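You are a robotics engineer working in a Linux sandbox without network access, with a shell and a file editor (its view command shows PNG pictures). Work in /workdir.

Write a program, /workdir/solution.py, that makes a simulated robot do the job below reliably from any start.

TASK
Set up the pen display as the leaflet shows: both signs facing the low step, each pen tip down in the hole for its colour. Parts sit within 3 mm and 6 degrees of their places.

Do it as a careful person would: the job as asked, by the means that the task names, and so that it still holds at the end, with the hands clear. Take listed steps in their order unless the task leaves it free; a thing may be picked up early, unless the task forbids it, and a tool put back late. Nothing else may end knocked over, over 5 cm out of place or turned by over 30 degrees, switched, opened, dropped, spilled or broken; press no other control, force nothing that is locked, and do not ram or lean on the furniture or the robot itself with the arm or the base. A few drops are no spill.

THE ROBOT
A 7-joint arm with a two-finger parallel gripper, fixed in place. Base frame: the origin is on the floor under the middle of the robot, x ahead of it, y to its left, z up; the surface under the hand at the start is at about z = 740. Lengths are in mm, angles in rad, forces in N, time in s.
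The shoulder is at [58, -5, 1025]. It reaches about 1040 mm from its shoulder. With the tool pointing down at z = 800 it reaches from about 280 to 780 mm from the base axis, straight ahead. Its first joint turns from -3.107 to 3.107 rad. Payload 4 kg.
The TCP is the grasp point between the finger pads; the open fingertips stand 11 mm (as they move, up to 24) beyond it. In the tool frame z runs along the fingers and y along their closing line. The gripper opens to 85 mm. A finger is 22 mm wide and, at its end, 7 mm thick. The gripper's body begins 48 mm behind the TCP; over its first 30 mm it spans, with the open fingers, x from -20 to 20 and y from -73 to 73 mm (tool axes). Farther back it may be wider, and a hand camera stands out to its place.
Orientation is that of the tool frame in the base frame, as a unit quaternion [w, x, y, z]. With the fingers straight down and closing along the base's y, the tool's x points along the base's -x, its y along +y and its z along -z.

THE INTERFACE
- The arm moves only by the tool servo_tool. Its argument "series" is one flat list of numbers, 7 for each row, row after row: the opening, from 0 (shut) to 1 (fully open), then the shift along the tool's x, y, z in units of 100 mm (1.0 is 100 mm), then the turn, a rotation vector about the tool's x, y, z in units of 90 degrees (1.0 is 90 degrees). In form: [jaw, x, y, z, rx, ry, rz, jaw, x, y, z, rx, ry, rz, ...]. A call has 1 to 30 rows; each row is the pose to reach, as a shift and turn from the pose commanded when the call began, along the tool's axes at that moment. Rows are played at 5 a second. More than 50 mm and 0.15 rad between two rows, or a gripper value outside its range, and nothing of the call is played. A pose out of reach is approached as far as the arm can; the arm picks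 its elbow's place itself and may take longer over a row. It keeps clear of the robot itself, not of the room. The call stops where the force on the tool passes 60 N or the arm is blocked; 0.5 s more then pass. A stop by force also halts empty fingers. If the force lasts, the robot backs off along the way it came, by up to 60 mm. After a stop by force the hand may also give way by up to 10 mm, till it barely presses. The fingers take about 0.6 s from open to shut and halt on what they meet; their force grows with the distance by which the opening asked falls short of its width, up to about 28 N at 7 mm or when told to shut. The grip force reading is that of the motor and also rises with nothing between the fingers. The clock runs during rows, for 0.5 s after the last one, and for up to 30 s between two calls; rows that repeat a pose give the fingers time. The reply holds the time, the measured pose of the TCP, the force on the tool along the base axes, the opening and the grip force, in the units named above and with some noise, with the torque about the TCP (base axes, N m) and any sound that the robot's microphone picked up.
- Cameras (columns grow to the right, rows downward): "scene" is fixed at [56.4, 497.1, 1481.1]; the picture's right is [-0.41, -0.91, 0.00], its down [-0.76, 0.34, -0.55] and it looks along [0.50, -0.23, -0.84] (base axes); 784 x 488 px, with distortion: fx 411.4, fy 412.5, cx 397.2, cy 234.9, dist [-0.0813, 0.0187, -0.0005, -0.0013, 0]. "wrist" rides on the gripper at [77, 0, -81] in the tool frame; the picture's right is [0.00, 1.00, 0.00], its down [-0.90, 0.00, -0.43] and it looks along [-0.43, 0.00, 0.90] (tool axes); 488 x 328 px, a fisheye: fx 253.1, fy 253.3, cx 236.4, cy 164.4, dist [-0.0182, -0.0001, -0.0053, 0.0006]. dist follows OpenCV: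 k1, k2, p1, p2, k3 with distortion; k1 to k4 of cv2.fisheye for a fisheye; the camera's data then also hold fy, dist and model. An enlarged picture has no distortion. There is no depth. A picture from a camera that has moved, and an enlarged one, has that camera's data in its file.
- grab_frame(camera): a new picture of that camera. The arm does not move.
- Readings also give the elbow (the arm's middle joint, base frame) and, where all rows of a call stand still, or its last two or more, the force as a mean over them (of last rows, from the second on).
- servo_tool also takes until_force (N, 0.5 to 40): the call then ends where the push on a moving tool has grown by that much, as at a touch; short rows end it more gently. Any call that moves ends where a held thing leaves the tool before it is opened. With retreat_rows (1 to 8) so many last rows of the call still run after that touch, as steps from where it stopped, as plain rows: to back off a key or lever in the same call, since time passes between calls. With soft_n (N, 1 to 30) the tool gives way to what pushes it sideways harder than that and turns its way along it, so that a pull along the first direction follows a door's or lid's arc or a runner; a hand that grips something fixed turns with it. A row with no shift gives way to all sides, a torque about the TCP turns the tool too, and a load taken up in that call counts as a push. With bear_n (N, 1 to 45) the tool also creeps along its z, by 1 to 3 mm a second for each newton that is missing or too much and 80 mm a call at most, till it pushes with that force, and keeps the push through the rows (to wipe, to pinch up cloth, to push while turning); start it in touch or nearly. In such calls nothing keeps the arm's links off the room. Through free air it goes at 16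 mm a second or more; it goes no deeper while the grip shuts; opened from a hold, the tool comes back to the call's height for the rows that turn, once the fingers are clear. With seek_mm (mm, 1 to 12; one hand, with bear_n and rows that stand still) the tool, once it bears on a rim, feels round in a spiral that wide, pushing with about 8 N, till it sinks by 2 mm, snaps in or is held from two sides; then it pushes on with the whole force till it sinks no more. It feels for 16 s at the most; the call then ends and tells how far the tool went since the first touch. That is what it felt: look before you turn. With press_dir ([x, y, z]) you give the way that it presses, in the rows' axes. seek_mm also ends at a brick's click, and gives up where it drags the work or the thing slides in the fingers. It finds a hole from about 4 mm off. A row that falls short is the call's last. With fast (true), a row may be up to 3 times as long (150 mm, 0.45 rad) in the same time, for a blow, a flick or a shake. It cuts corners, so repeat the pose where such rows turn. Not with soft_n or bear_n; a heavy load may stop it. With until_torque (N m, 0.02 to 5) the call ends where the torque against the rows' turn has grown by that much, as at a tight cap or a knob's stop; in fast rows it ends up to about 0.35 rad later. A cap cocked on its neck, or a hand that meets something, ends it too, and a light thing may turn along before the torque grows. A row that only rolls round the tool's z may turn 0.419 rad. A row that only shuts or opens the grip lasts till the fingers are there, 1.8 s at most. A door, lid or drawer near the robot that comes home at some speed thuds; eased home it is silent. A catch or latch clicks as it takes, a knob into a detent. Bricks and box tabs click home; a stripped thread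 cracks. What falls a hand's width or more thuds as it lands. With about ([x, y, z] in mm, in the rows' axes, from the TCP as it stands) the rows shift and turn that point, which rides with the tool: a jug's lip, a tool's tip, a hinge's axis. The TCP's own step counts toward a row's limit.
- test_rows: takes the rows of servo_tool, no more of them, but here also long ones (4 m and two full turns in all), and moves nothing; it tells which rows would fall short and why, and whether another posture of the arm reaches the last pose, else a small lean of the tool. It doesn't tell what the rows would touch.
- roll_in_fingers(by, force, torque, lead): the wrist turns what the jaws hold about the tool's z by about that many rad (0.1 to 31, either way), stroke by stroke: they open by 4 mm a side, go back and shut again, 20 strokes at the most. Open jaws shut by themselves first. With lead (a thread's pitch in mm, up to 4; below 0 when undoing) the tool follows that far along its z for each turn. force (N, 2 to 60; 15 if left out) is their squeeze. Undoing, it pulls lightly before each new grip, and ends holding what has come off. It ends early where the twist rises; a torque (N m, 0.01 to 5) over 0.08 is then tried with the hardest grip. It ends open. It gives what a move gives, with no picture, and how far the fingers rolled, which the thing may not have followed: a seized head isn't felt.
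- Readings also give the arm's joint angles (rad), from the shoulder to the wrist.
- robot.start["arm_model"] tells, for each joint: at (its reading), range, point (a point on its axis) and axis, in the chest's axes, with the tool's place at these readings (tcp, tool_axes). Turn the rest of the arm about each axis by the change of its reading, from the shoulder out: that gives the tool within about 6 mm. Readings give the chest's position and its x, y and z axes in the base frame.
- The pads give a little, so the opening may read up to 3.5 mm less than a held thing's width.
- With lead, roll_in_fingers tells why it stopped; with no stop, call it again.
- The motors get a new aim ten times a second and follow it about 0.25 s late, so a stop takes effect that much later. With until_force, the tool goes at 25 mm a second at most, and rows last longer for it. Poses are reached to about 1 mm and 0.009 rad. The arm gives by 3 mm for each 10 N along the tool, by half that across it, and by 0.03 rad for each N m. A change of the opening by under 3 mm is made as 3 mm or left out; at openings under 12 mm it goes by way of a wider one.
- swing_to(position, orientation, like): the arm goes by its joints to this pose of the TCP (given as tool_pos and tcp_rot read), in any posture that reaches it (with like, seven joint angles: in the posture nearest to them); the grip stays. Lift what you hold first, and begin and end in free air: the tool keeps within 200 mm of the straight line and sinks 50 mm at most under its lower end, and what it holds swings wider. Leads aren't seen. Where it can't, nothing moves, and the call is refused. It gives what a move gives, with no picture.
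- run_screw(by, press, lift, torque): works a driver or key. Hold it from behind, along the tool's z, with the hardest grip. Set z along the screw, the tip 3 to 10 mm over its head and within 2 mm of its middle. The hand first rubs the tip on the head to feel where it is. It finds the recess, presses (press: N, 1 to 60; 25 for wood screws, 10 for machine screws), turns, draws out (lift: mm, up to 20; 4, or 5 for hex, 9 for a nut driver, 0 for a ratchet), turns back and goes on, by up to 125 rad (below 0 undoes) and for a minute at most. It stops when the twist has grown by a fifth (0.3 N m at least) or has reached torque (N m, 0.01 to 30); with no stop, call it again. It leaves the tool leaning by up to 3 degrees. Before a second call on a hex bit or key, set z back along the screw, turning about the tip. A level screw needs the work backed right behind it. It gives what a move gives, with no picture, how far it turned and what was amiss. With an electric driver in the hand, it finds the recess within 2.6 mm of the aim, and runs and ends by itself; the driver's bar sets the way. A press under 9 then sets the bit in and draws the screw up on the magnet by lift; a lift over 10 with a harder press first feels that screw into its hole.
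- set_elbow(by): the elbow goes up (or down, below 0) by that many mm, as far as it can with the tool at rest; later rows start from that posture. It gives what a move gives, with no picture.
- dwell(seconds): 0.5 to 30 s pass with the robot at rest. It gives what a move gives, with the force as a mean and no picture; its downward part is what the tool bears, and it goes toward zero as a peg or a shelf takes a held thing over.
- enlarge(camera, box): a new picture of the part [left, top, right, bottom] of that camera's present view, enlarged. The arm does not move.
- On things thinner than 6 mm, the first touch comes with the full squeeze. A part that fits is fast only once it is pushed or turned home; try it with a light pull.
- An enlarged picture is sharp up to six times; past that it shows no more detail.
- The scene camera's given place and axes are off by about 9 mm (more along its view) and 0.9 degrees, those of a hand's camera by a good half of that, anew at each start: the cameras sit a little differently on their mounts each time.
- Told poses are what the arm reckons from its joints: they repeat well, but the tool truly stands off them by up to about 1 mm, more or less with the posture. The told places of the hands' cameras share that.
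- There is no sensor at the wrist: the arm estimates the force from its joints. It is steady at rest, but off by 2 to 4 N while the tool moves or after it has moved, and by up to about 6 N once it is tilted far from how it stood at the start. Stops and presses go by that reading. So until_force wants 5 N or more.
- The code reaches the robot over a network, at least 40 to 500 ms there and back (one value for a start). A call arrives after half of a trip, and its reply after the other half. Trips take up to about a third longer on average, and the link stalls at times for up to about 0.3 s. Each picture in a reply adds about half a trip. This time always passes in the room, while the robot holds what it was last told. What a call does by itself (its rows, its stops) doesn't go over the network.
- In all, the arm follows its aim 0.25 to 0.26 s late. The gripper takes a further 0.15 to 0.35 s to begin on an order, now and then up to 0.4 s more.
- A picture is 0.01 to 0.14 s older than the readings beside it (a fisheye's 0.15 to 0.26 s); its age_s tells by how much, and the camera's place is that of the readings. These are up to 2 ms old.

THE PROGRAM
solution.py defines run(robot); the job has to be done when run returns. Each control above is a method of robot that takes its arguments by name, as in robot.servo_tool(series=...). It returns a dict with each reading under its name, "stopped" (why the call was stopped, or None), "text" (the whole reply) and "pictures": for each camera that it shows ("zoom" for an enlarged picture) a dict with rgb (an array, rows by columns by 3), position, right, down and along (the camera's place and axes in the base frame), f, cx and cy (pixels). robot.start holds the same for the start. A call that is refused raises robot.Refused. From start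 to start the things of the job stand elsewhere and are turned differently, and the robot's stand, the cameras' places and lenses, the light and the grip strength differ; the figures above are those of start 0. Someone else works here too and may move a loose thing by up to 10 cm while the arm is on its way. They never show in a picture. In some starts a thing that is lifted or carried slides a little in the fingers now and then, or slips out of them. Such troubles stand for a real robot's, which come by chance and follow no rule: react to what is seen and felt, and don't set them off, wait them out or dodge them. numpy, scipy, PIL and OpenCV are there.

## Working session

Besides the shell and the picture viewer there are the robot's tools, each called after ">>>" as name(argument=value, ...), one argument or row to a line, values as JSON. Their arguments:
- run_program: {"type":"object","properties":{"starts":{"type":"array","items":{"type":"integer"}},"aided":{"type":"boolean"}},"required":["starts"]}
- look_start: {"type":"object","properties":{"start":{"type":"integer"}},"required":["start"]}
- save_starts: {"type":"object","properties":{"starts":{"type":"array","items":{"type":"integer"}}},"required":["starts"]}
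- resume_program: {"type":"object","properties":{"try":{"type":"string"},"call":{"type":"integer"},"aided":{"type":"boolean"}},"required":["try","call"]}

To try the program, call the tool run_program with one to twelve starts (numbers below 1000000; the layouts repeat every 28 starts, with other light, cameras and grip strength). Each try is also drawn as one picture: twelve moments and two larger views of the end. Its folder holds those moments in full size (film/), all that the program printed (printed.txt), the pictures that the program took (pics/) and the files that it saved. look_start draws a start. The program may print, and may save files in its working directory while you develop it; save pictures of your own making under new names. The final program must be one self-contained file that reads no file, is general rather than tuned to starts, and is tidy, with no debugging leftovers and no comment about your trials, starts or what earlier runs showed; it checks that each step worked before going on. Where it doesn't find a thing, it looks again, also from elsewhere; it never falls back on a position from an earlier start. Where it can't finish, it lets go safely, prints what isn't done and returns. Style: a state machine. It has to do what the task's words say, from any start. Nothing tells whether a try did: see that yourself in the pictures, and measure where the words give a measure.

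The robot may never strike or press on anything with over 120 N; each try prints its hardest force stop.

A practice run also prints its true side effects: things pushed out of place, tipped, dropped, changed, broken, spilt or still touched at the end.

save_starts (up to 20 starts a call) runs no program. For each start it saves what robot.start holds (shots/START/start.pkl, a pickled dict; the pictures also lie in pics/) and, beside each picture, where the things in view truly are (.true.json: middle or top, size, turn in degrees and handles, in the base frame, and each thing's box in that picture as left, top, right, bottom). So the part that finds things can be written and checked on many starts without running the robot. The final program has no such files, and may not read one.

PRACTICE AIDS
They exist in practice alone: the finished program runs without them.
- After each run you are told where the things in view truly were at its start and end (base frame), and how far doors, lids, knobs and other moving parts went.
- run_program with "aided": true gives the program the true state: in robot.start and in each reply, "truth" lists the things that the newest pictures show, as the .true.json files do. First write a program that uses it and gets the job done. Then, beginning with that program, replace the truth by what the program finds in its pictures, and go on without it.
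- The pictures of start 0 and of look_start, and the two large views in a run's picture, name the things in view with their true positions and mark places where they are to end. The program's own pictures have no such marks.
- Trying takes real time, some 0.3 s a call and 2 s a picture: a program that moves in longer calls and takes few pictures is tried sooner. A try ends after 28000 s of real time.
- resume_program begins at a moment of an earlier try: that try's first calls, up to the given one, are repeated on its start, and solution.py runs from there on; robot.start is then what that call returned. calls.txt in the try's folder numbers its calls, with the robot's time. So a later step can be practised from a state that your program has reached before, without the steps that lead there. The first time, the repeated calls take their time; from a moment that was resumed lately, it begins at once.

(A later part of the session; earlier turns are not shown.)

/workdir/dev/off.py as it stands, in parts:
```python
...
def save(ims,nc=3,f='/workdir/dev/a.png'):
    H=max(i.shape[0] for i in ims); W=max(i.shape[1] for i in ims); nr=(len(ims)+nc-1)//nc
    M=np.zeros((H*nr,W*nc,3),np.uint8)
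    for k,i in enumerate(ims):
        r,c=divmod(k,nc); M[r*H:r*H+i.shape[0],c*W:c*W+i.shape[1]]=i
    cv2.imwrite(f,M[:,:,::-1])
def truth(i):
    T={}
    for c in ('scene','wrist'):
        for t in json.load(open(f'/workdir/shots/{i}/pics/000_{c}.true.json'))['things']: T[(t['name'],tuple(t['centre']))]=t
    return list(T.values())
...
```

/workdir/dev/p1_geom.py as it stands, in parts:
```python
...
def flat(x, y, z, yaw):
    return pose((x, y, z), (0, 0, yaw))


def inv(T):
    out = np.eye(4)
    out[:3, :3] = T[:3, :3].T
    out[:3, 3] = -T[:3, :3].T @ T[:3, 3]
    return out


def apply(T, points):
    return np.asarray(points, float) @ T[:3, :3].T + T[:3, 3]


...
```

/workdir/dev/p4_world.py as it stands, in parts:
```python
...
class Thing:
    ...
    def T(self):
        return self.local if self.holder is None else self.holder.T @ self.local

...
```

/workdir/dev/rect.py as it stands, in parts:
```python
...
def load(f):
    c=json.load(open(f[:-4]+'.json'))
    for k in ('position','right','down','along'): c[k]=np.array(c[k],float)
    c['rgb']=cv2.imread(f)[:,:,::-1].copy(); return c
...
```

```bash
cd /workdir/dev && cat p6_move.py p7_job.py dbg.py
```

```text
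# ---------------------------------------------------------------- moving among the things

class Mover:
    """Chooses poses and ways for the hand that keep clear of the things and within the arm's reach."""

    def __init__(self, arm, world):
        self.arm, self.world = arm, world

    def body(self):
        """Points all over the hand and what it holds, in the tool frame."""
        held = [apply(part.local, part.kind.points) for part in self.world.parts if part.holder is self.arm]
        return np.vstack([hand_points(self.arm.width)[::3]] + held)

    def rising(self, T, height):
        """The way up from T: straight as far as the arm reaches, then tipping."""
        return [T, shift(0, 0, np.clip(self.arm.headroom(T), 0, max(height, 0))) @ T,
                self.arm.reachable(shift(0, 0, max(height, 0)) @ T)]

    def above(self, T, least, margin):
        """T raised until the hand is over all that stands within margin of it."""
        return self.rising(T, max(least, self.world.lift_needed(apply(T, self.body()), margin)))[-1]

    def vantage(self, target, yaw, distance):
        """A pose from which the hand camera has the target in the clear part of its picture."""
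        target, body = np.asarray(target, float), self.body()
        for far in distance + 30 * np.arange(8):
            T = self.arm.reachable(hand_down(target + (far - 81) * UP, yaw) @ shift(0.27 * far - 77), target)
            if self.world.gap(apply(T, body)) > 20:
                break
        return T

    def way_to(self, goal):
        """Poses on the way to the goal: straight if that is free, else over the things between."""
        arm, world, body = self.arm, self.world, self.body()
        path = arm.crossing(arm.aim, goal)
        if all(world.gap(apply(T, body)) >= 30 and arm.stretch(T) < 2 for T in path):
            return path
        level = max(T[2, 3] + max(world.lift_needed(apply(T, body)), 0) for T in path)
        for height in level + np.array([0, 20, 40, 70]):
            across = [arm.reachable(shift(0, 0, height - T[2, 3]) @ T) for T in path]
            if all(world.gap(apply(T, body)) >= 14 for T in across):
                break
        log("  way", round(min(world.gap(apply(T, body)) for T in across), 1), "level", round(height))  #dbg
        return self.rising(arm.aim, height - arm.aim[2, 3]) + across + self.rising(goal, height - goal[2, 3])[::-1]

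    def travel(self, goal):
        for _ in range(2):
            self.arm.play(self.arm.through(self.way_to(goal)) + [goal] * 2)
            miss = twist(inv(goal) @ self.arm.T)
            if np.linalg.norm(miss[:3]) < 5 and np.linalg.norm(miss[3:]) < 0.04:
                return
            log("  travel miss", miss, self.arm.reply["stopped"], self.arm.joints)  #dbg
        raise Trouble("the hand did not get there")

    def choose_grasp(self, part):
        """The grasp, and the part's pose on the base, that leave the hand the most room and reach."""
        arm, world, kind = self.arm, self.world, part.kind
        taking, leaving = hand_points(kind.opening), hand_points(kind.parting)
        options = []
        for rank, grasp in enumerate(kind.grasps):
            pick = part.T @ grasp
            if options and rank * kind.rank_cost > min(option[0] for option in options) + 3:
                break
            pick_gap = min(world.gap(apply(pick @ shift(0, 0, -h), taking), part) for h in (0, 15, 35, 60))
            for spin in kind.spins:
                seat = part.seat @ flat(0, 0, 0, spin)
                place = world.base.T @ seat @ grasp
                place_gap = min(world.gap(apply(shift(0, 0, h) @ place, leaving), part) for h in (0, 20, 45))
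                stretch = max(arm.stretch(shift(0, 0, kind.clear) @ pick), arm.stretch(shift(0, 0, kind.sink + 8) @ place))
                rolls = np.abs([arm.roll_at(pick), arm.roll_at(place), arm.roll_at(pick) - arm.roll_at(place)])
                cost = (rank * kind.rank_cost + 0.3 * max(stretch + 5, 0) + max(2 - pick_gap, 0)
                        + max(2 - place_gap, 0) + 0.1 * rolls.sum() + 2 * np.maximum(rolls[:2] - 2.7, 0).sum()
                        + 3 * (seat @ grasp)[1, 0])
                options.append((cost, grasp, seat))
                options[-1] += (np.array([rank, spin, pick_gap, place_gap, stretch]).round(1),)  #dbg
        log("  grasp", min(options, key=lambda option: option[0])[3])  #dbg
        return min(options, key=lambda option: option[0])[1:3]

# ---------------------------------------------------------------- the job

class Job:
    """The state machine. Each state does one step, checks it and returns the next state."""

    def __init__(self, robot):
        self.arm = Arm(robot)
        self.eyes = Eyes(robot, self.arm)
        self.world = World(self.arm)
        self.mover = Mover(self.arm, self.world)
        self.overviews = []
        self.part = self.grasp = self.seat = None
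        self.attempts = 0

    def run(self):
        state = self.calibrate
        while state:
            log(f"[{self.arm.reply['t']:.0f}]", state.__name__, self.part.name if self.part else "")  #dbg
            try:
                state = state()
            except Trouble as trouble:
                log("TROUBLE", trouble, self.part and self.part.name, self.arm.reply["t"], self.arm.width, self.arm.reply["stopped"])  #dbg
                self.eyes.wide(), self.eyes.scene()  #dbg
                state = None

    # ---- looking

    def facing(self, target):
        """The yaw that keeps the wrist's present roll over the target."""
        return np.arctan2(target[1], target[0]) + np.clip(self.arm.roll_at(self.arm.T), -2.2, 2.2)

    def go_and_see(self, target, distance, yaw=None):
        self.mover.travel(self.mover.vantage(target, self.facing(target) if yaw is None else yaw, distance))

    def measure_holder(self, holder, spread=ON_TABLE):
        """Fits the holder and its load to a new picture. Tells whether it is where it was thought to be."""
        shape, others = self.world.dressed(holder)
        view = self.eyes.close(shape, holder.T, others)
        fit = hunt(shape, flat(*holder.T[:2, 3], holder.height, yaw_of(holder.T)), [view], others, spread)
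        log("  holder", holder.name, twist(inv(holder.T) @ fit.T), round(fit.share, 2), fit.count)  #dbg
        if fit.good(0.6):
            holder.set(fit.T)
        return fit.good(0.6), view

    def measure_part(self, part, *spreads):
        """Fits the part to a new picture, with more doubt only where that fits clearly better."""
        others = self.world.solids(part)
        view = self.eyes.close(part.shape, part.T, others, 18)
        best = None
        for spread in spreads:
            fit = hunt(part.shape, part.T, [view], others, spread)
            if best is None or fit.share > best.share + 0.08:
                best = fit
            log("  part", twist(inv(part.T) @ fit.T), round(fit.share, 2), fit.count)  #dbg
            if best.good(0.8, 20):
                break
        if best.good(0.5, 20):
            part.set(best.T)
        return best.good(0.5, 20)

    def measure_held(self):
        tool = inv(self.part.local)
        if self.part.kind is PENS:
            self.eyes.close(PEN, self.part.T, [], 25)
            return True
        return self.measure_part(self.part, doubt([1.5, 0.5, 1.5], [0.006, 0.02, 0.006], tool),
                                 doubt([5, 0.5, 7], [0.01, 0.12, 0.01], tool))

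    def off_seat(self):
        """The part's twist from its seat."""
        return twist(inv(self.world.base.T @ self.seat) @ self.part.T)

    def holding(self):
        return self.part.kind.width - 3.7 < self.arm.width < self.part.kind.width + 2.5

    # ---- states: getting to know the table

    def calibrate(self):
        """Finds the base and, from six sides of it, how the hand camera sits."""
        arm, eyes, base = self.arm, self.eyes, self.world.base
        fit = best_fit(search_level(BASE, BASE, (400, 250, base.height), 500, [eyes.lens], [], ROUGH))
        if not fit.good(0.65, 60):
            raise Trouble("the base is not in view")
        base.set(fit.T)
        arm.play(arm.through(self.mover.rising(arm.T, TABLE_Z + 340 - arm.T[2, 3])))
        centre, views, poses = base.T[:3, 3], [], []
        for distance, roll in ((400, 2.1), (400, 0), (400, -2.1), (240, -2.1), (240, 0), (240, 2.1)):
            self.go_and_see(centre, distance, np.arctan2(centre[1], centre[0]) + roll)
            if distance > 300:
                self.overviews.append(eyes.wide())
            views.append(eyes.close(BASE, base.T, []))
            poses.append(hunt(BASE, base.T, views[-1:], [], ROUGH).T)
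        eyes.mount, T, residual = calibrate(views, poses, eyes.mount)
        log("  base", twist(T), "residual", residual, twist(inv(eyes.told_mount) @ eyes.mount))  #dbg
        base.set(T)
        for view in self.overviews:
            view.mount = eyes.mount
        return self.find_boards

    def find_boards(self):
        world = self.world
        for board in (world.pen_board, world.parts_board):
            shape, others = world.dressed(board)
            fit = best_fit(search_level(PARTS_BOARD, shape, (*world.base.T[:2, 3], board.height), 500,
                                        self.overviews, others, ON_TABLE))
            fit = refine(shape, fit.T, self.overviews, others, ON_TABLE)
            log("  board", board.name, twist(fit.T), round(fit.share, 2), fit.count)  #dbg
            if not fit.good(0.6):
                raise Trouble("a board is not in view")
            board.set(fit.T)
        return self.read_pen_board

    def read_pen_board(self):
        """Tells the pens apart by their colours, and the signs' faces by their print."""
        world, board, views = self.world, self.world.pen_board, []
        for side, y in ((1, 90), (-1, -20)):
            self.go_and_see(apply(board.T, (0, y, 20)), 340, yaw_of(board.T) + side * np.pi / 2)
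            seen, view = self.measure_holder(board)
            if not seen:
                raise Trouble("the pen board is not where it was")
            views.append(view)
        sockets = [pen.slot for pen in world.pens]
        colours = [colours_at(pen_axis(pen.T), views, world.solids(pen)) for pen in world.pens]
        shares = np.array([[hue_share(colour, pen.hue) for colour in colours] for pen in world.pens])
        log(shares)  #dbg
        for pen, k in zip(world.pens, linear_sum_assignment(-shares)[1]):
            pen.slot, pen.local = sockets[k], shift(*sockets[k])
        for sign in world.signs:
            back, front = (print_on(sign.shape, sign.T, view, world.solids(sign)) for view in views)
            log("  print", back, front)  #dbg
        return self.find_riser

    def find_riser(self):
        world, riser = self.world, self.world.riser
        self.go_and_see(world.parts_board.T[:3, 3], 400)
        self.measure_holder(world.parts_board)
        views, others, fits = [self.eyes.wide()], world.solids(riser), []
        for spot in hue_spots(views[0], riser.hue, TABLE_Z + 45):
            for z in (TABLE_Z + 18, TABLE_Z):
                fits += [refine(RISER, fit.T, views, others, ASKEW)
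                         for fit in search_level(RISER, RISER, (*spot[:2], z), 40, views, others, ON_TABLE)]
        fit = best_fit(fits)
        log("  riser", twist(fit.T), round(fit.share, 2), fit.count)  #dbg
        if not fit.good(0.5):
            raise Trouble("the riser is not in view")
        riser.set(fit.T)
        return self.choose

    # ---- states: moving one part

    def choose(self):
        self.part = next((part for part in self.world.parts if not part.done), None)
        return self.approach if self.part else self.park

    def approach(self):
        """Goes over the part and makes sure that it is there."""
        part = self.part
        self.grasp, self.seat = self.mover.choose_grasp(part)
        self.arm.jaw = part.kind.opening / 85
        self.mover.travel(self.mover.above(part.T @ self.grasp, 50, 60))
        if part.kind is PENS:
            self.eyes.close(part.shape, part.T, [], 18)
            self.measure_holder(part.holder)
        elif not self.measure_part(part, part.kind.play, 2.5 * part.kind.play):
            raise Trouble(f"the {part.name} is not where it was")
        return self.take

    def take(self):
        arm, part = self.arm, self.part
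        pick = part.T @ self.grasp
        before = pick @ shift(0, 0, -30)
        arm.play(arm.through(self.mover.rising(before, arm.aim[2, 3] - before[2, 3])[::-1], 20))
        if not arm.move(pick, step=5, until_force=12):
            raise Trouble("the fingers met something")
        arm.open_to(0)
        log("  grip", arm.width, arm.force, twist(inv(pick) @ arm.T))  #dbg
        if not self.holding():
            raise Trouble("the grasp missed")
        part.rest_on(arm, part.T)
        part.local[1, 3] -= apply(part.local, (0, 0, self.grasp[2, 3]))[1]
        part.slot, self.attempts = None, 0
        arm.move(shift(0, 0, part.kind.clear) @ arm.aim, step=8)
        log("  lifted", arm.width, arm.force, arm.reply["stopped"])  #dbg
        if not self.holding():
            raise Trouble("it slipped out")
        return self.carry

    def hand_for(self, x, y, z):
        """The tool's pose that puts the held part so far from its seat, along the base's axes."""
        return self.world.base.T @ shift(x, y, z) @ self.seat @ inv(self.part.local)

    def carry(self):
        part = self.part
        self.mover.travel(self.hand_for(0, -8 * (part.kind is RAILS), part.kind.sink + 8))
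        if not self.holding():
            raise Trouble("it slipped out")
        return self.insert

    def insert(self):
        """Lines the part up with its seat and lowers it; where it lands on a rim, lifts it for another attempt."""
        arm, part, sink = self.arm, self.part, self.part.kind.sink
        self.attempts += 1
        self.measure_held()
        if not self.measure_holder(self.world.base)[0]:
            raise Trouble("the base is not where it was")
        arm.move(self.hand_for(0, 0, sink + 3), step=6)
        log("  hover", self.off_seat(), arm.force)  #dbg
        arm.move(self.hand_for(0, 0, part.kind.drop), step=4 if part.kind is PENS else 2, until_force=8)
        log("  down ", self.off_seat(), self.world.base.T[:3, :3].T @ arm.force, str(arm.reply["stopped"])[:30])  #dbg
        self.measure_held()
        off = self.off_seat()
        log("  seen ", off)  #dbg
        if off[2] < max(part.kind.drop, 0) + 3 and np.linalg.norm(off[3:]) < 0.05:
            return self.release
        arm.move(shift(0, 0, sink + 8 - off[2]) @ arm.aim, step=6)
        if self.attempts > 6:
            raise Trouble("it does not go in")
        return self.insert

    def release(self):
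        arm, part = self.arm, self.part
        base, back = self.world.base.T, arm.aim
        if part.kind is PRICES:
            arm.open_to(part.kind.parting, shift(*-0.8 * base[:3, 1]) @ arm.aim)
            back = turn_about(apply(arm.aim, (0, 0, 20)), 0.22 * base[:3, 0]) @ arm.aim
        else:
            arm.open_to(part.kind.parting)
        part.rest_on(self.world.base, base @ self.seat)
        way = self.mover.rising(back @ shift(0, 0, -30), 30)
        arm.play(arm.through([back] + way + way[-1:], 10))
        log("  left ", arm.width, arm.force, arm.reply["stopped"])  #dbg
        return self.check

    def check(self):
        part = self.part
        seen = self.measure_part(part, part.kind.play, ASKEW) if part.kind is not PENS else self.eyes.close(PEN, part.T, [], 25)
        log("  check", seen is not False, self.off_seat())  #dbg
        part.done, part.slot, part.local = True, self.seat[:3, 3], self.seat
        return self.choose

    def park(self):
        self.arm.jaw = 1.0
        self.go_and_see(apply(self.world.base.T, (0, 0, 60)), 380, yaw_of(self.world.base.T) - np.pi / 2)
        self.measure_holder(self.world.base)
        return None


def run(robot):
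    Job(robot).run()
import time  #dbg
np.set_printoptions(precision=3, suppress=True, linewidth=170)  #dbg
def log(*a):  #dbg
    with open("log.txt", "a") as f: print(*a, file=f)  #dbg
    if str(a[0]) == "TROUBLE": print(*a)  #dbg
```

```bash
cd /workdir/dev && cat off.py plan_test.py summ.py downs.py cat.py; ls /workdir /workdir/runs | head -100; ls /workdir/shots | head -50
```

```text
# offline helpers
import sys, json, pickle, glob, os, time
sys.path.insert(0,'/workdir/dev')
src=''.join(open(f).read() for f in sorted(glob.glob('/workdir/dev/p[0-9]_*.py')))
exec(compile(src,'core','exec'))
np.set_printoptions(precision=3,suppress=True,linewidth=170)
def told(p):
    T=np.eye(4); T[:3,:3]=Rotation.from_matrix(np.array([p['right'],p['down'],p['along']]).T).as_matrix(); T[:3,3]=p['position']; return T
s_,c_=0.4308,0.9024
M0=np.eye(4); M0[:3,:3]=Rotation.from_matrix(np.array([[0,1,0],[-c_,0,-s_],[-s_,0,c_]]).T).as_matrix(); M0[:3,3]=[77.2,0,-81.4]
def loadpic(f):
    p=json.load(open(f[:-4]+'.json')); p['rgb']=cv2.imread(f)[:,:,::-1].copy(); return p
def wview(p,mount=None,width=85):
    if isinstance(p,str): p=loadpic(p)
    return View(p,told(p)@inv(M0),M0.copy() if mount is None else mount,width)
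def sview(p):
    if isinstance(p,str): p=loadpic(p)
    return View(p,np.eye(4),told(p))
def draw(view,items,others=(),sc=2):
    im=cv2.resize(view.rgb.astype(np.uint8),None,fx=sc,fy=sc,interpolation=cv2.INTER_CUBIC)
    for shape,T in items:
        o,w,_,pts=edge_terms(shape,T,view,others,1.5)
        u=view.pixels(apply(T,pts))
        for (x,y),ok in zip(u,(abs(o)<0.9)&(w>0.2)):
            cv2.circle(im,(int(((x+.5)*sc-.5)*16),int(((y+.5)*sc-.5)*16)),14,(0,255,0) if ok else (255,0,0),-1,cv2.LINE_AA,4)
    return im
def save(ims,nc=3,f='/workdir/dev/a.png'):
    H=max(i.shape[0] for i in ims); W=max(i.shape[1] for i in ims); nr=(len(ims)+nc-1)//nc
    M=np.zeros((H*nr,W*nc,3),np.uint8)
    for k,i in enumerate(ims):
        r,c=divmod(k,nc); M[r*H:r*H+i.shape[0],c*W:c*W+i.shape[1]]=i
    cv2.imwrite(f,M[:,:,::-1])
def truth(i):
    T={}
    for c in ('scene','wrist'):
        for t in json.load(open(f'/workdir/shots/{i}/pics/000_{c}.true.json'))['things']: T[(t['name'],tuple(t['centre']))]=t
    return list(T.values())
def log(*a): print(*a)
def true_world(i,arm):
    W=World(arm); L=truth(i); T={t['name']:t for t in L}
    P=lambda t,z:flat(*t['centre'][:2],z,np.radians(t['yaw']))
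    W.base.set(P(T['resin base'],764))
    if 'stand parts board' in T: W.parts_board.set(P(T['stand parts board'],758))
    else:
        S=[t for t in L if t['name']=='stepped side']; c=np.mean([t['centre'] for t in S],0)
        W.parts_board.set(flat(*c[:2],758,np.radians(S[0]['yaw']))@shift(37.5*(len(S)>1),-56,0))
    if 'pen and sign board' in T: W.pen_board.set(P(T['pen and sign board'],758))
    elif 'header sign' in T: W.pen_board.set(P(T['header sign'],758)@shift(0,-105,0))
    else: return None
    W.riser.set(P(T['riser block'],758))
    return W
def run_mount(run):
    for l in open(f'/workdir/runs/{run}/log.txt'):
        if 'residual' in l:
            d=np.array(l[l.rindex('[')+1:l.rindex(']')].split(),float)
            b=np.array(l[l.index('[')+1:l.index(']')].split(),float)
            st=json.load(open(f'/workdir/runs/{run}/pics/000_wrist.json'))
            return M0@untwist(d),untwist(b)
from off import *
import off
class R:
    pass
for i in range(28):
    r=R(); r.start=pickle.load(open(f'/workdir/shots/{i}/start.pkl','rb'))
    A=Arm(r); W=true_world(i,A)
    M=Mover(A,W); notes=[]
    out=[]
    off.log=lambda *a: out.append(a)
    def go(goal,tag):
        out.clear(); p=A.through(M.way_to(goal)); b=M.body()
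        g=min(W.gap(apply(T,b)) for T in p); st=max(A.stretch(T) for T in p)
        g0=min(W.gap(apply(T,b)) for T in (p[0],p[-1]))
        if g<min(8,g0-1) or st>3: notes.append(f'{tag} gap {g:.0f} st {st:.0f}')
        A.T=A.aim=goal; A.joints[6]=A.roll_at(goal)
    t0=time.time()
    for p in W.parts:
        g,s=M.choose_grasp(p); info=out[-1][1]
        if info[0]>1 and p.kind is not PENS or info[2]<1 or (info[3]<1 and p.kind is not PRICES) or info[4]>-5: notes.append(f'{p.name} {info}')
        A.width=p.kind.opening
        go(M.above(p.T@g,50,60),p.name+' appr')
        A.T=A.aim=p.T@g; p.rest_on(A,p.T); A.width=p.kind.width; A.T=A.aim=shift(0,0,p.kind.clear)@A.T
        go(W.base.T@shift(0,-8*(p.kind is RAILS),p.kind.sink+8)@s@inv(p.local),p.name+' carry')
        A.T=A.aim=W.base.T@s@g; p.rest_on(W.base,p.T); A.T=A.aim=M.rising(A.T@shift(0,0,-30),30)[-1]
    if notes: print(i,round(time.time()-t0),notes)
import sys,re,glob,numpy as np
from collections import Counter
def vec(l): return np.array(l[l.index('[')+1:l.index(']')].split(),float)
for d in sorted(glob.glob(f'/workdir/runs/{sys.argv[1]}_start*'),key=lambda s:int(s.split('start')[1])):
    L=open(d+'/log.txt').read().split('\n'); state=''; att=Counter(); notes=[]
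    for l in L:
        if re.match(r'\[\d+\] ',l):
            state=l
            if ' insert ' in l: att[l.split(' insert ')[1]]+=1
        elif l.startswith('  part'):
            v=vec(l)
            nxt=l.split(']')[1].split()
            if (np.abs(v[:3]).max()>2.5 or np.abs(v[3:]).max()>0.04) and float(nxt[0])>0.6: notes.append(f'{state} {v[:3].round(1)} {v[3:].round(2)} {nxt[0]}')
        elif l.startswith('  holder'):
            v=vec(l)
            if np.abs(v[:3]).max()>1.8 or float(l.split(']')[1].split()[0])<0.65: notes.append(state+l)
        elif 'TROUBLE' in l or 'miss' in l: notes.append(l)
        elif l.startswith('  print') and len(sys.argv)>2: notes.append(' '.join(f'{float(x):.3f}' for x in l.split()[1:]))
    print(d.split('/')[-1],{k:v for k,v in att.items() if v>1})
    for n in notes[:14]: print('    ',n[:150])
import sys,re,glob,numpy as np
def vec(l): return np.array(l[l.index('[')+1:l.index(']')].split(),float)
for d in sorted(glob.glob(f'/workdir/runs/{sys.argv[1]}_start*'),key=lambda s:int(s.split('start')[1])):
    L=open(d+'/log.txt').read().split('\n'); out=[]; name=''; first=False
    for l in L:
        if re.match(r'\[\d+\] carry',l): out.append(' |'+l.split(' carry ')[1][:2]+':'); first=True
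        elif l.startswith('  part') and first and 'pen' not in out[-1]:
            v=vec(l); out.append(f'({v[2]:.1f})'); first=False
        elif l.startswith('  down'):
            first=False; out.append(f'{vec(l)[2]:.1f}'+('s' if 'stopped' in l else '')+' ')
    print(d.split('_')[-1],''.join(out))
import sys, cv2, numpy as np
# usage: cat.py out ncols scale files...
out=sys.argv[1]; nc=int(sys.argv[2]); sc=float(sys.argv[3]); fs=sys.argv[4:]
ims=[cv2.imread(f) for f in fs]
ims=[cv2.resize(i,None,fx=sc,fy=sc,interpolation=cv2.INTER_CUBIC if sc>1 else cv2.INTER_AREA) for i in ims]
H=max(i.shape[0] for i in ims); W=max(i.shape[1] for i in ims)
nr=(len(ims)+nc-1)//nc
M=np.zeros((H*nr,W*nc,3),np.uint8)
for k,(i,f) in enumerate(zip(ims,fs)):
    r,c=divmod(k,nc); M[r*H:r*H+i.shape[0],c*W:c*W+i.shape[1]]=i
    cv2.putText(M,f.split('/')[-1][:-4],(c*W+4,r*H+14),0,0.45,(0,0,255),1)
cv2.imwrite(out,M)
/workdir:
__pycache__
dev
dev_bak1
pics
runs
shots
solution.py
start0

/workdir/runs:
002_start1
004_start0
005_start0
006_start0
007_start0
008_start0
009_start0
009_start21
009_start5
010_start5
011_start0
011_start21
011_start5
012_start0
012_start5
013_start10
013_start11
013_start12
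013_start13
013_start14
013_start2
013_start3
013_start4
013_start6
013_start7
013_start8
013_start9
0
1
10
11
12
13
14
15
16
17
18
19
2
20
21
22
23
24
25
26
27
3
4
5
6
7
8
9
```

View /workdir/start0/pics/000_scene.png

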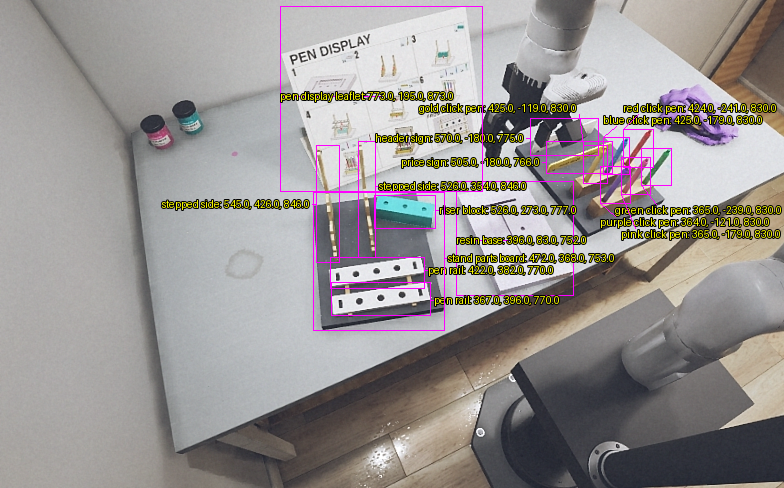

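```bash
cd /workdir/dev && python3 - <<'E'
from off import *
for i in range(28):
    L=truth(i); T={t['name']:t for t in L}
    r=T.get('riser block'); b=T.get('stand parts board')
    if r and b:
        B=flat(*b['centre'][:2],758,np.radians(b['yaw']))
        print(i,r['centre'],r.get('size'),r['yaw'],'local',apply(inv(B),r['centre']).round(0),round(r['yaw']-b['yaw']), {k:v for k,v in r.items() if k not in('name','centre','size','yaw','box')})
    else: print(i,r,b)
E
ls /workdir/runs/013_start2 /workdir/runs/013_start2/pics | head -60; cat /workdir/runs/013_start2/log.txt
```

```text
0 [526.0, 273.0, 777.0] [120.0, 36.0, 38.0] 54.0 local [78. 77. 19.] 159 {'tilt': 0, 'foot_top_z': [758.0, 796.0]}
1 [388.0, 593.0, 777.0] [120.0, 36.0, 38.0] 39.0 local [70. 61. 19.] 90 {'tilt': 0, 'foot_top_z': [758.0, 796.0]}
2 {'name': 'riser block', 'centre': [330.0, 651.0, 774.0], 'size': [120.0, 36.0, 38.0], 'yaw': -64.0, 'tilt': 15, 'foot_top_z': [740.0, 809.0], 'box': [498, 64, 506, 84]} None
3 [373.0, 514.0, 777.0] [120.0, 36.0, 38.0] -140.0 local [110.  48.  19.] -87 {'tilt': 0, 'foot_top_z': [758.0, 796.0]}
4 {'name': 'riser block', 'centre': [510.0, 235.0, 777.0], 'size': [120.0, 36.0, 38.0], 'yaw': 12.0, 'tilt': 0, 'foot_top_z': [758.0, 796.0], 'box': [458, 105, 494, 177]} None
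5 {'name': 'riser block', 'centre': [197.0, 576.0, 777.0], 'size': [120.0, 36.0, 38.0], 'yaw': 49.0, 'tilt': 0, 'foot_top_z': [758.0, 796.0], 'box': [404, -76, 488, 27]} None
6 {'name': 'riser block', 'centre': [310.0, 531.0, 777.0], 'size': [120.0, 36.0, 38.0], 'yaw': 7.0, 'tilt': 0, 'foot_top_z': [758.0, 796.0], 'box': [367, -10, 427, 77]} None
7 [293.0, 520.0, 777.0] [120.0, 36.0, 38.0] 45.0 local [69. 59. 19.] 90 {'tilt': 0, 'foot_top_z': [758.0, 796.0]}
8 {'name': 'riser block', 'centre': [535.0, 299.0, 777.0], 'size': [120.0, 36.0, 38.0], 'yaw': -3.0, 'tilt': 0, 'foot_top_z': [758.0, 796.0], 'box': [413, 122, 451, 186]} None
9 [233.0, 540.0, 777.0] [120.0, 36.0, 38.0] 42.0 local [71. 60. 19.] 90 {'tilt': 0, 'foot_top_z': [758.0, 796.0]}
10 [185.0, 636.0, 777.0] [120.0, 36.0, 38.0] 40.0 local [70. 60. 19.] 90 {'tilt': 0, 'foot_top_z': [758.0, 796.0]}
11 [336.0, 563.0, 777.0] [120.0, 36.0, 38.0] 44.0 local [70. 60. 19.] 90 {'tilt': 0, 'foot_top_z': [758.0, 796.0]}
12 [295.0, 533.0, 777.0] [120.0, 36.0, 38.0] 45.0 local [70. 60. 19.] 90 {'tilt': 0, 'foot_top_z': [758.0, 796.0]}
13 {'name': 'riser block', 'centre': [364.0, 595.0, 777.0], 'size': [120.0, 36.0, 38.0], 'yaw': 46.0, 'tilt': 0, 'foot_top_z': [758.0, 796.0], 'box': [442, 39, 488, 116]} None
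14 {'name': 'riser block', 'centre': [322.0, 602.0, 775.0], 'size': [120.0, 36.0, 38.0], 'yaw': -40.0, 'tilt': 16, 'foot_top_z': [740.0, 810.0], 'box': [366, 79, 433, 147]} None
15 {'name': 'riser block', 'centre': [294.0, 651.0, 777.0], 'size': [120.0, 36.0, 38.0], 'yaw': 41.0, 'tilt': 0, 'foot_top_z': [758.0, 796.0], 'box': [410, -19, 473, 72]} None
16 [533.0, 215.0, 777.0] [120.0, 36.0, 38.0] -82.0 local [108.  64.  19.] 9 {'tilt': 0, 'foot_top_z': [758.0, 796.0]}
17 {'name': 'riser block', 'centre': [194.0, 546.0, 777.0], 'size': [120.0, 36.0, 38.0], 'yaw': -163.0, 'tilt': 0, 'foot_top_z': [758.0, 796.0]} None
18 [187.0, 626.0, 777.0] [120.0, 36.0, 38.0] 45.0 local [70. 60. 19.] 90 {'tilt': 0, 'foot_top_z': [758.0, 796.0]}
19 {'name': 'riser block', 'centre': [255.0, 538.0, 777.0], 'size': [120.0, 36.0, 38.0], 'yaw': 47.0, 'tilt': 0, 'foot_top_z': [758.0, 796.0], 'box': [418, 0, 476, 85]} None
20 [341.0, 627.0, 777.0] [120.0, 36.0, 38.0] 63.0 local [69. 60. 19.] 90 {'tilt': 0, 'foot_top_z': [758.0, 796.0]}
21 {'name': 'riser block', 'centre': [367.0, 466.0, 777.0], 'size': [120.0, 36.0, 38.0], 'yaw': 171.0, 'tilt': 0, 'foot_top_z': [758.0, 796.0], 'box': [463, 11, 507, 91]} None
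22 {'name': 'riser block', 'centre': [303.0, 470.0, 777.0], 'size': [120.0, 36.0, 38.0], 'yaw': 49.0, 'tilt': 0, 'foot_top_z': [758.0, 796.0], 'box': [394, -1, 452, 73]} None
23 {'name': 'riser block', 'centre': [382.0, 514.0, 777.0], 'size': [120.0, 36.0, 38.0], 'yaw': 143.0, 'tilt': 0, 'foot_top_z': [758.0, 796.0], 'box': [476, 57, 512, 126]} None
24 [290.0, 525.0, 777.0] [120.0, 36.0, 38.0] 46.0 local [70. 60. 19.] 90 {'tilt': 0, 'foot_top_z': [758.0, 796.0]}
25 {'name': 'riser block', 'centre': [286.0, 510.0, 777.0], 'size': [120.0, 36.0, 38.0], 'yaw': 33.0, 'tilt': 0, 'foot_top_z': [758.0, 796.0], 'box': [334, -13, 394, 68]} None
26 {'name': 'riser block', 'centre': [305.0, 476.0, 777.0], 'size': [120.0, 36.0, 38.0], 'yaw': 85.0, 'tilt': 0, 'foot_top_z': [758.0, 796.0], 'box': [473, 45, 506, 86]} None
27 {'name': 'riser block', 'centre': [322.0, 458.0, 777.0], 'size': [120.0, 36.0, 38.0], 'yaw': -133.0, 'tilt': 0, 'foot_top_z': [758.0, 796.0], 'box': [413, 7, 473, 91]} None
/workdir/runs/013_start2:
calls.txt
film
film.png
log.txt
pics
printed.txt
solution.py

/workdir/runs/013_start2/pics:
000_scene.json
000_scene.png
000_wrist.json
000_wrist.png
004_wrist.json
004_wrist.png
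005_zoom.json
005_zoom.png
008_wrist.json
008_wrist.png
009_zoom.json
009_zoom.png
012_wrist.json
012_wrist.png
013_zoom.json
013_zoom.png
015_zoom.json
015_zoom.png
018_zoom.json
018_zoom.png
021_zoom.json
021_zoom.png
025_zoom.json
025_zoom.png
029_zoom.json
029_zoom.png
033_zoom.json
033_zoom.png
034_wrist.json
034_wrist.png
040_zoom.json
040_zoom.png
049_zoom.json
049_zoom.png
050_zoom.json
050_zoom.png
054_zoom.json
054_zoom.png
058_zoom.json
058_zoom.png
062_zoom.json
062_zoom.png
071_zoom.json
071_zoom.png
072_zoom.json
072_zoom.png
075_zoom.json
075_zoom.png
079_zoom.json
079_zoom.png
[0] calibrate 
  base [330.803 449.109 764.01   -0.     -0.      2.325] residual 10.927979402648624 [ 6.088 -0.036 12.398 -0.015 -0.006 -0.002]
[37] find_boards 
  board pen board [587.385 271.022 757.479  -0.      0.     -0.849] 0.89 1627
  board parts board [181.65  701.844 757.54   -0.     -0.     -0.922] 0.9 2899
[37] read_pen_board 
  holder pen board [ 0.559 -1.391  0.995 -0.002  0.    -0.002] 0.88 690
  holder pen board [-0.533 -0.683 -0.78   0.001 -0.    -0.   ] 0.97 734
[[0.    0.    0.65  0.    0.    0.   ]
 [0.005 0.    0.    0.    0.946 0.   ]
 [0.964 0.004 0.    0.    0.006 0.   ]
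 [0.    0.123 0.    0.023 0.    0.985]
 [0.    0.    0.    0.956 0.    0.016]
 [0.    0.926 0.    0.    0.    0.181]]
  print 0.011530067771673203 0.05896589532494545
  print 0.008128928020596504 0.0854688286781311
[72] find_riser 
  holder parts board [ 1.003  2.04  -0.217 -0.001  0.001 -0.   ] 0.88 1238
  riser [329.799 646.849 757.647   0.029   0.03    1.957] 0.87 159
[79] choose 
[79] approach left side
  grasp [ 2.   0.  15.  25.1 -6.3]
  way 30.0 level 1074
  part [ 0.336 -0.906 -0.012 -0.    -0.002 -0.002] 0.97 255
[97] take left side
  grip 6.0 [ 0.8 -0.9  1.7] [-0.405 -0.04  -0.242 -0.001  0.004 -0.002]
  lifted 6.0 [1.4 0.3 1.4] None
[106] carry left side
  way 17.8 level 879
[115] insert left side
  part [-0.163  0.361  0.165 -0.001 -0.001  0.004] 0.73 95
  part [-0.227  0.47  -0.013 -0.    -0.001  0.006] 0.76 99
  holder base [-0.598 -1.365  0.424  0.001 -0.001  0.   ] 0.99 321
  hover [-0.532 -0.356 17.227 -0.002 -0.004  0.001] [-0.3 -1.5  0.6]
  down  [ 0.038 -0.085 -1.256 -0.001 -0.002 -0.001] [-1.614 -0.404  2.   ] None
  part [ 0.065  0.413 -0.06   0.005  0.     0.   ] 0.75 72
  part [ 0.086  0.967  0.15   0.017 -0.001  0.001] 0.77 74
  seen  [ 0.103  0.328 -1.316  0.004 -0.001 -0.001]
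[122] release left side
  left  20.0 [-0.3  0.1  0.9] None
[128] check left side
  part [-0.035 -0.152 -0.081  0.    -0.001 -0.002] 0.81 159
  check True [-0.035 -0.152 -0.081  0.    -0.001 -0.002]
[128] choose left side
[128] approach right side
  grasp [ 6.   0.  24.  23.9 -2.7]
  way 30.0 level 987
  part [ 0.444 -0.813 -0.024 -0.    -0.003 -0.002] 0.95 392
[138] take right side
  grip 6.0 [ 0.7 -0.1  0.7] [-0.655  0.244 -0.716  0.     0.001 -0.003]
  lifted 6.0 [-0.2  0.5  1.7] None
[148] carry right side
  way 24.6 level 880
[157] insert right side
  part [ 0.353  1.185  0.455  0.002 -0.004  0.003] 0.77 102
  part [ 0.345  1.261 -0.651 -0.013 -0.005  0.005] 0.83 111
  holder base [ 0.053 -0.541 -0.829  0.001 -0.001  0.002] 0.88 431
  hover [ 0.602 -0.195 16.725 -0.003 -0.005 -0.001] [ 0.4 -0.3  0.8]
  down  [ 0.07   0.405  0.036  0.002  0.002 -0.003] [-0.214  0.065  6.3  ] None
  part [-0.239 -0.43  -0.306 -0.005 -0.     0.002] 0.89 91
  seen  [-0.17  -0.025 -0.27  -0.003  0.002 -0.002]
[164] release right side
  left  20.0 [0.7 0.  0.8] None
[169] check right side
  part [-0.139 -0.193 -0.09   0.    -0.003 -0.002] 0.84 178
  check True [-0.139 -0.193 -0.09   0.    -0.003 -0.002]
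[169] choose right side
[169] approach riser
  grasp [  0.    0.   18.5   6.  -16.3]
  way 19.9 level 875
  part [ 2.497 -0.851 -0.232  0.001  0.003  0.058] 0.33 62
  part [ 1.882 -1.102 -1.653  0.001  0.002  0.062] 0.42 73
TROUBLE the riser is not where it was riser 177.0 52.0 None
```

```bash
cd /workdir/dev && python3 - <<'E'
from off import *
ims=[]
for i in range(28):
    L=json.load(open(f'/workdir/shots/{i}/pics/000_scene.true.json'))['things']
    t=[x for x in L if 'leaflet' in x['name']]
    if not t: print(i,'none'); continue
    t=t[0]; b=t['box']; im=cv2.imread(f'/workdir/shots/{i}/pics/000_scene.png')[:,:,::-1]
    x0,y0,x1,y1=max(b[0],0),max(b[1],0),b[2],b[3]
    c=im[y0:y1,x0:x1]
    if c.size==0: print(i,b); continue
    s=260/max(c.shape[:2]); c=cv2.resize(c,None,fx=s,fy=s,interpolation=cv2.INTER_CUBIC).copy()
    cv2.putText(c,str(i),(3,15),0,0.6,(255,0,0),2); ims.append(c)
    print(i,t['centre'],t['size'],t['yaw'],end='; ')
save(ims,7)
E
grep -n "price" -A12 /workdir/runs/013_start8/log.txt | sed -n 1,75p
```

```text
0 [773.0, 195.0, 873.0] [420.0, 193.0, 265.0] -89.0; 1 none
2 none
3 none
4 [773.0, -65.0, 873.0] [420.0, 193.0, 265.0] -90.0; 5 none
6 [642.0, 573.0, 873.0] [420.0, 193.0, 265.0] -52.0; 7 [563.0, 617.0, 873.0] [420.0, 193.0, 265.0] -57.0; 8 [791.0, 56.0, 873.0] [420.0, 193.0, 265.0] -74.0; 9 none
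10 none
11 none
12 [607.0, 520.0, 873.0] [420.0, 193.0, 265.0] -40.0; 13 none
14 none
15 none
16 [784.0, -20.0, 873.0] [420.0, 193.0, 265.0] -88.0; 17 none
18 none
19 none
20 none
21 none
22 none
23 none
24 [677.0, 515.0, 873.0] [420.0, 193.0, 265.0] -40.0; 25 [670.0, 538.0, 873.0] [420.0, 193.0, 265.0] -45.0; 26 none
27 none
141:[241] approach price sign
142-  grasp [   0.     0.     1.6   -3.1 -231.7]
143-  way 18.0 level 992
144-  part [ 0.558 -0.485  0.067 -0.008  0.    -0.   ] 0.97 172
145:[251] take price sign
146-  grip 3.9 [ 1.3  0.7 -3.1] [ 0.282  0.269 -0.672 -0.003  0.    -0.001]
147-  lifted 3.9 [ 0.1  1.1 -2.6] None
148:[259] carry price sign
149-  way 21.3 level 958
150:[266] insert price sign
151-  part [-0.333 -0.07  -0.061  0.001  0.004  0.001] 0.99 98
152-  holder base [-0.687 -0.192 -0.026 -0.    -0.     0.004] 0.86 432
153-  hover [-0.449  0.247 24.904  0.001  0.007 -0.003] [-0.5  0.9 -3.5]
154-  down  [-0.806 -0.185  9.516  0.005 -0.002 -0.003] [-2.045 -0.623 -1.   ] stopped in row 10: the force o
155-  part [ 0.1    0.061 -0.118  0.001  0.002  0.001] 0.99 98
156-  seen  [-0.706 -0.124  9.399  0.006 -0.    -0.002]
157:[273] insert price sign
158-  part [-0.162 -0.103 -0.106 -0.001  0.001 -0.   ] 0.94 93
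159-  holder base [-0.223  0.218 -0.061 -0.    -0.001 -0.   ] 0.83 429
160-  hover [ 0.492  0.249 24.251  0.003  0.001 -0.003] [ 0.4  1.1 -2.4]
161-  down  [-0.754 -0.746  9.779 -0.003  0.004 -0.003] [-1.33  -1.653 -0.6  ] stopped in row 11: the force o
162-  part [ 0.146 -0.094 -0.093  0.    -0.001 -0.002] 0.98 97
163-  seen  [-0.608 -0.841  9.686 -0.003  0.003 -0.005]
164:[280] insert price sign
165-  part [-0.114  0.028 -0.095  0.     0.001  0.001] 0.95 94
166-  holder base [ 0.086  0.058  0.027 -0.    -0.001 -0.001] 0.82 426
167-  hover [-0.015 -0.387 24.564 -0.003  0.004 -0.003] [-1.   1.3 -1.3]
168-  down  [ 0.046 -0.467  8.695  0.007 -0.003 -0.   ] [-1.374 -2.162 -1.7  ] stopped in row 11: the force o
169-  part [-0.111  0.022 -0.128  0.001  0.    -0.001] 1.0 98
170-  seen  [-0.064 -0.444  8.567  0.008 -0.003 -0.002]
171:[287] insert price sign
172-  part [ 0.234  0.071 -0.014  0.001 -0.001  0.002] 0.94 93
173-  holder base [ 0.056  0.185 -0.013 -0.    -0.001 -0.   ] 0.84 437
174-  hover [ 0.823 -0.68  24.764  0.    -0.004  0.001] [ 0.5  0.3 -1.8]
175-  down  [-0.307 -0.601  8.895  0.006 -0.001 -0.002] [-0.896 -1.003 -1.3  ] stopped in row 11: the force o
176-  part [-0.032  0.139 -0.248  0.     0.001  0.001] 1.0 98
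177-  seen  [-0.339 -0.461  8.648  0.006  0.001 -0.001]
178:[294] insert price sign
179-  part [ 0.046 -0.202  0.286 -0.    -0.003 -0.001] 0.96 95
180-  holder base [ 0.027 -0.245  0.002 -0.    -0.001  0.   ] 0.84 437
181-  hover [-0.032 -0.081 24.443  0.002 -0.001 -0.002] [-0.9  1.7 -2.1]
182-  down  [-0.143 -0.493  9.16   0.006  0.001 -0.002] [ 0.12  -1.093 -2.5  ] stopped in row 11: the force o
183-  part [ 0.03   0.005 -0.268 -0.     0.    -0.001] 1.0 98
184-  seen  [-0.113 -0.487  8.892  0.005  0.001 -0.003]
185:[300] insert price sign
186-  part [ 0.197 -0.028 -0.032 -0.    -0.001 -0.   ] 0.98 97
187-  holder base [ 0.295  0.199 -0.11  -0.    -0.    -0.   ] 0.84 433
188-  hover [-0.105 -0.365 24.683  0.004  0.001 -0.003] [-0.7  0.7 -2.8]
189-  down  [-0.216 -0.976  9.396 -0.001  0.003 -0.003] [-0.763 -0.385 -1.1  ] stopped in row 11: the force o
190-  part [-0.463  0.049 -0.138  0.001  0.002  0.001] 0.99 98
191-  seen  [-0.679 -0.926  9.259 -0.     0.005 -0.002]
192:[307] insert price sign
193-  part [ 0.415  0.093 -0.079 -0.    -0.001  0.002] 0.9 89
194-  holder base [-0.304 -0.087 -0.022 -0.    -0.     0.   ] 0.86 447
195-  hover [-0.329 -0.182 24.401 -0.     0.004 -0.   ] [-0.7  1.5 -2.6]
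196-  down  [ 0.096 -0.591  8.845  0.003 -0.002 -0.003] [-0.289 -1.038 -1.7  ] stopped in row 11: the force o
197-  part [-0.125 -0.25   0.096 -0.     0.    -0.001] 0.98 97
198-  seen  [-0.03  -0.842  8.94   0.002 -0.001 -0.004]
199:TROUBLE it does not go in price sign 314.4 3.9 None
```

View /workdir/dev/a.png

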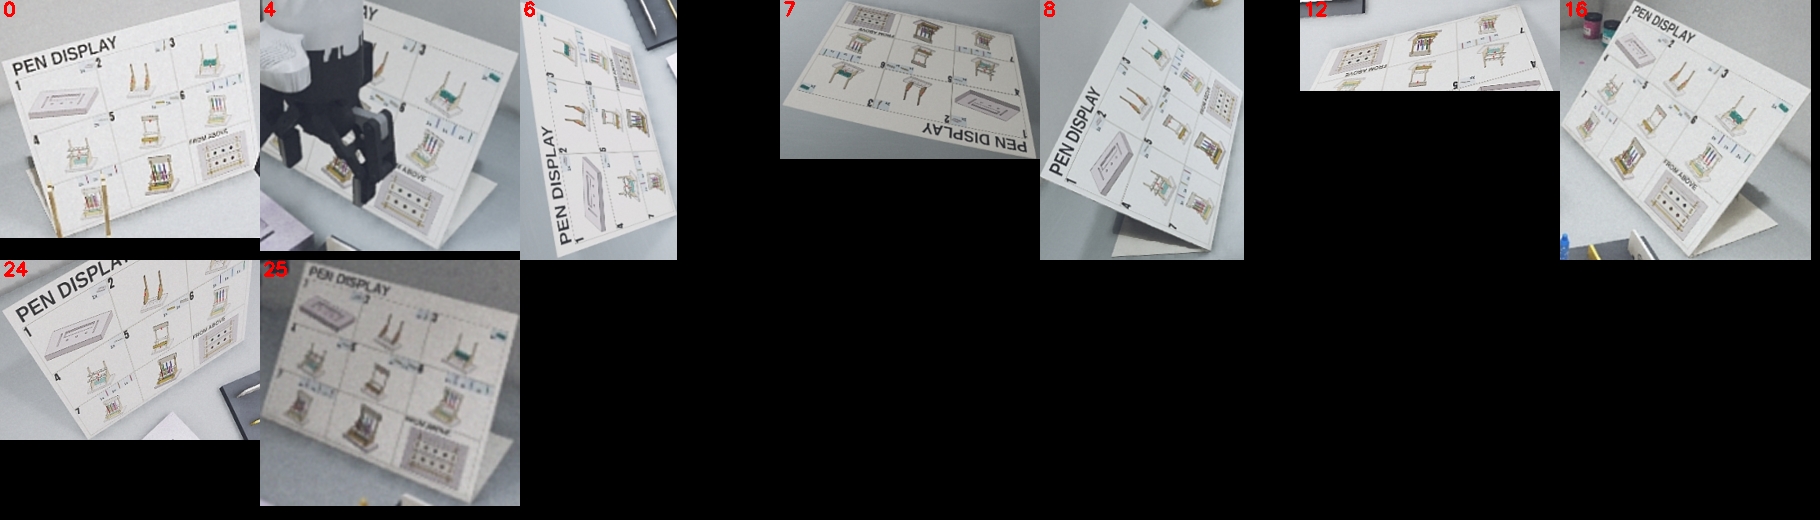

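```bash
cd /workdir && cp -r dev dev_bak2 && cat > solution.py <<'E'
def run(robot):
    for t in robot.start["truth"]["scene"] if isinstance(robot.start["truth"], dict) and "scene" in robot.start["truth"] else robot.start["truth"]:
        if isinstance(t, dict) and "leaflet" in t.get("name", ""):
            import numpy as np
            p = robot.start["pictures"]["scene"]
            d = np.array(t["centre"]) - np.array(p["position"])
            z = d @ np.array(p["along"])
            u, v = p["cx"] + p["f"] * (d @ np.array(p["right"])) / z, p["cy"] + p["f"] * (d @ np.array(p["down"])) / z
            u, v = min(max(u, 90), 694), min(max(v + 25, 70), 418)
            robot.enlarge(camera="scene", box=[u - 90, v - 70, u + 90, v + 70])
            return
    print("no leaflet", str(robot.start["truth"])[:300])
E
```

```text
(no output)
```

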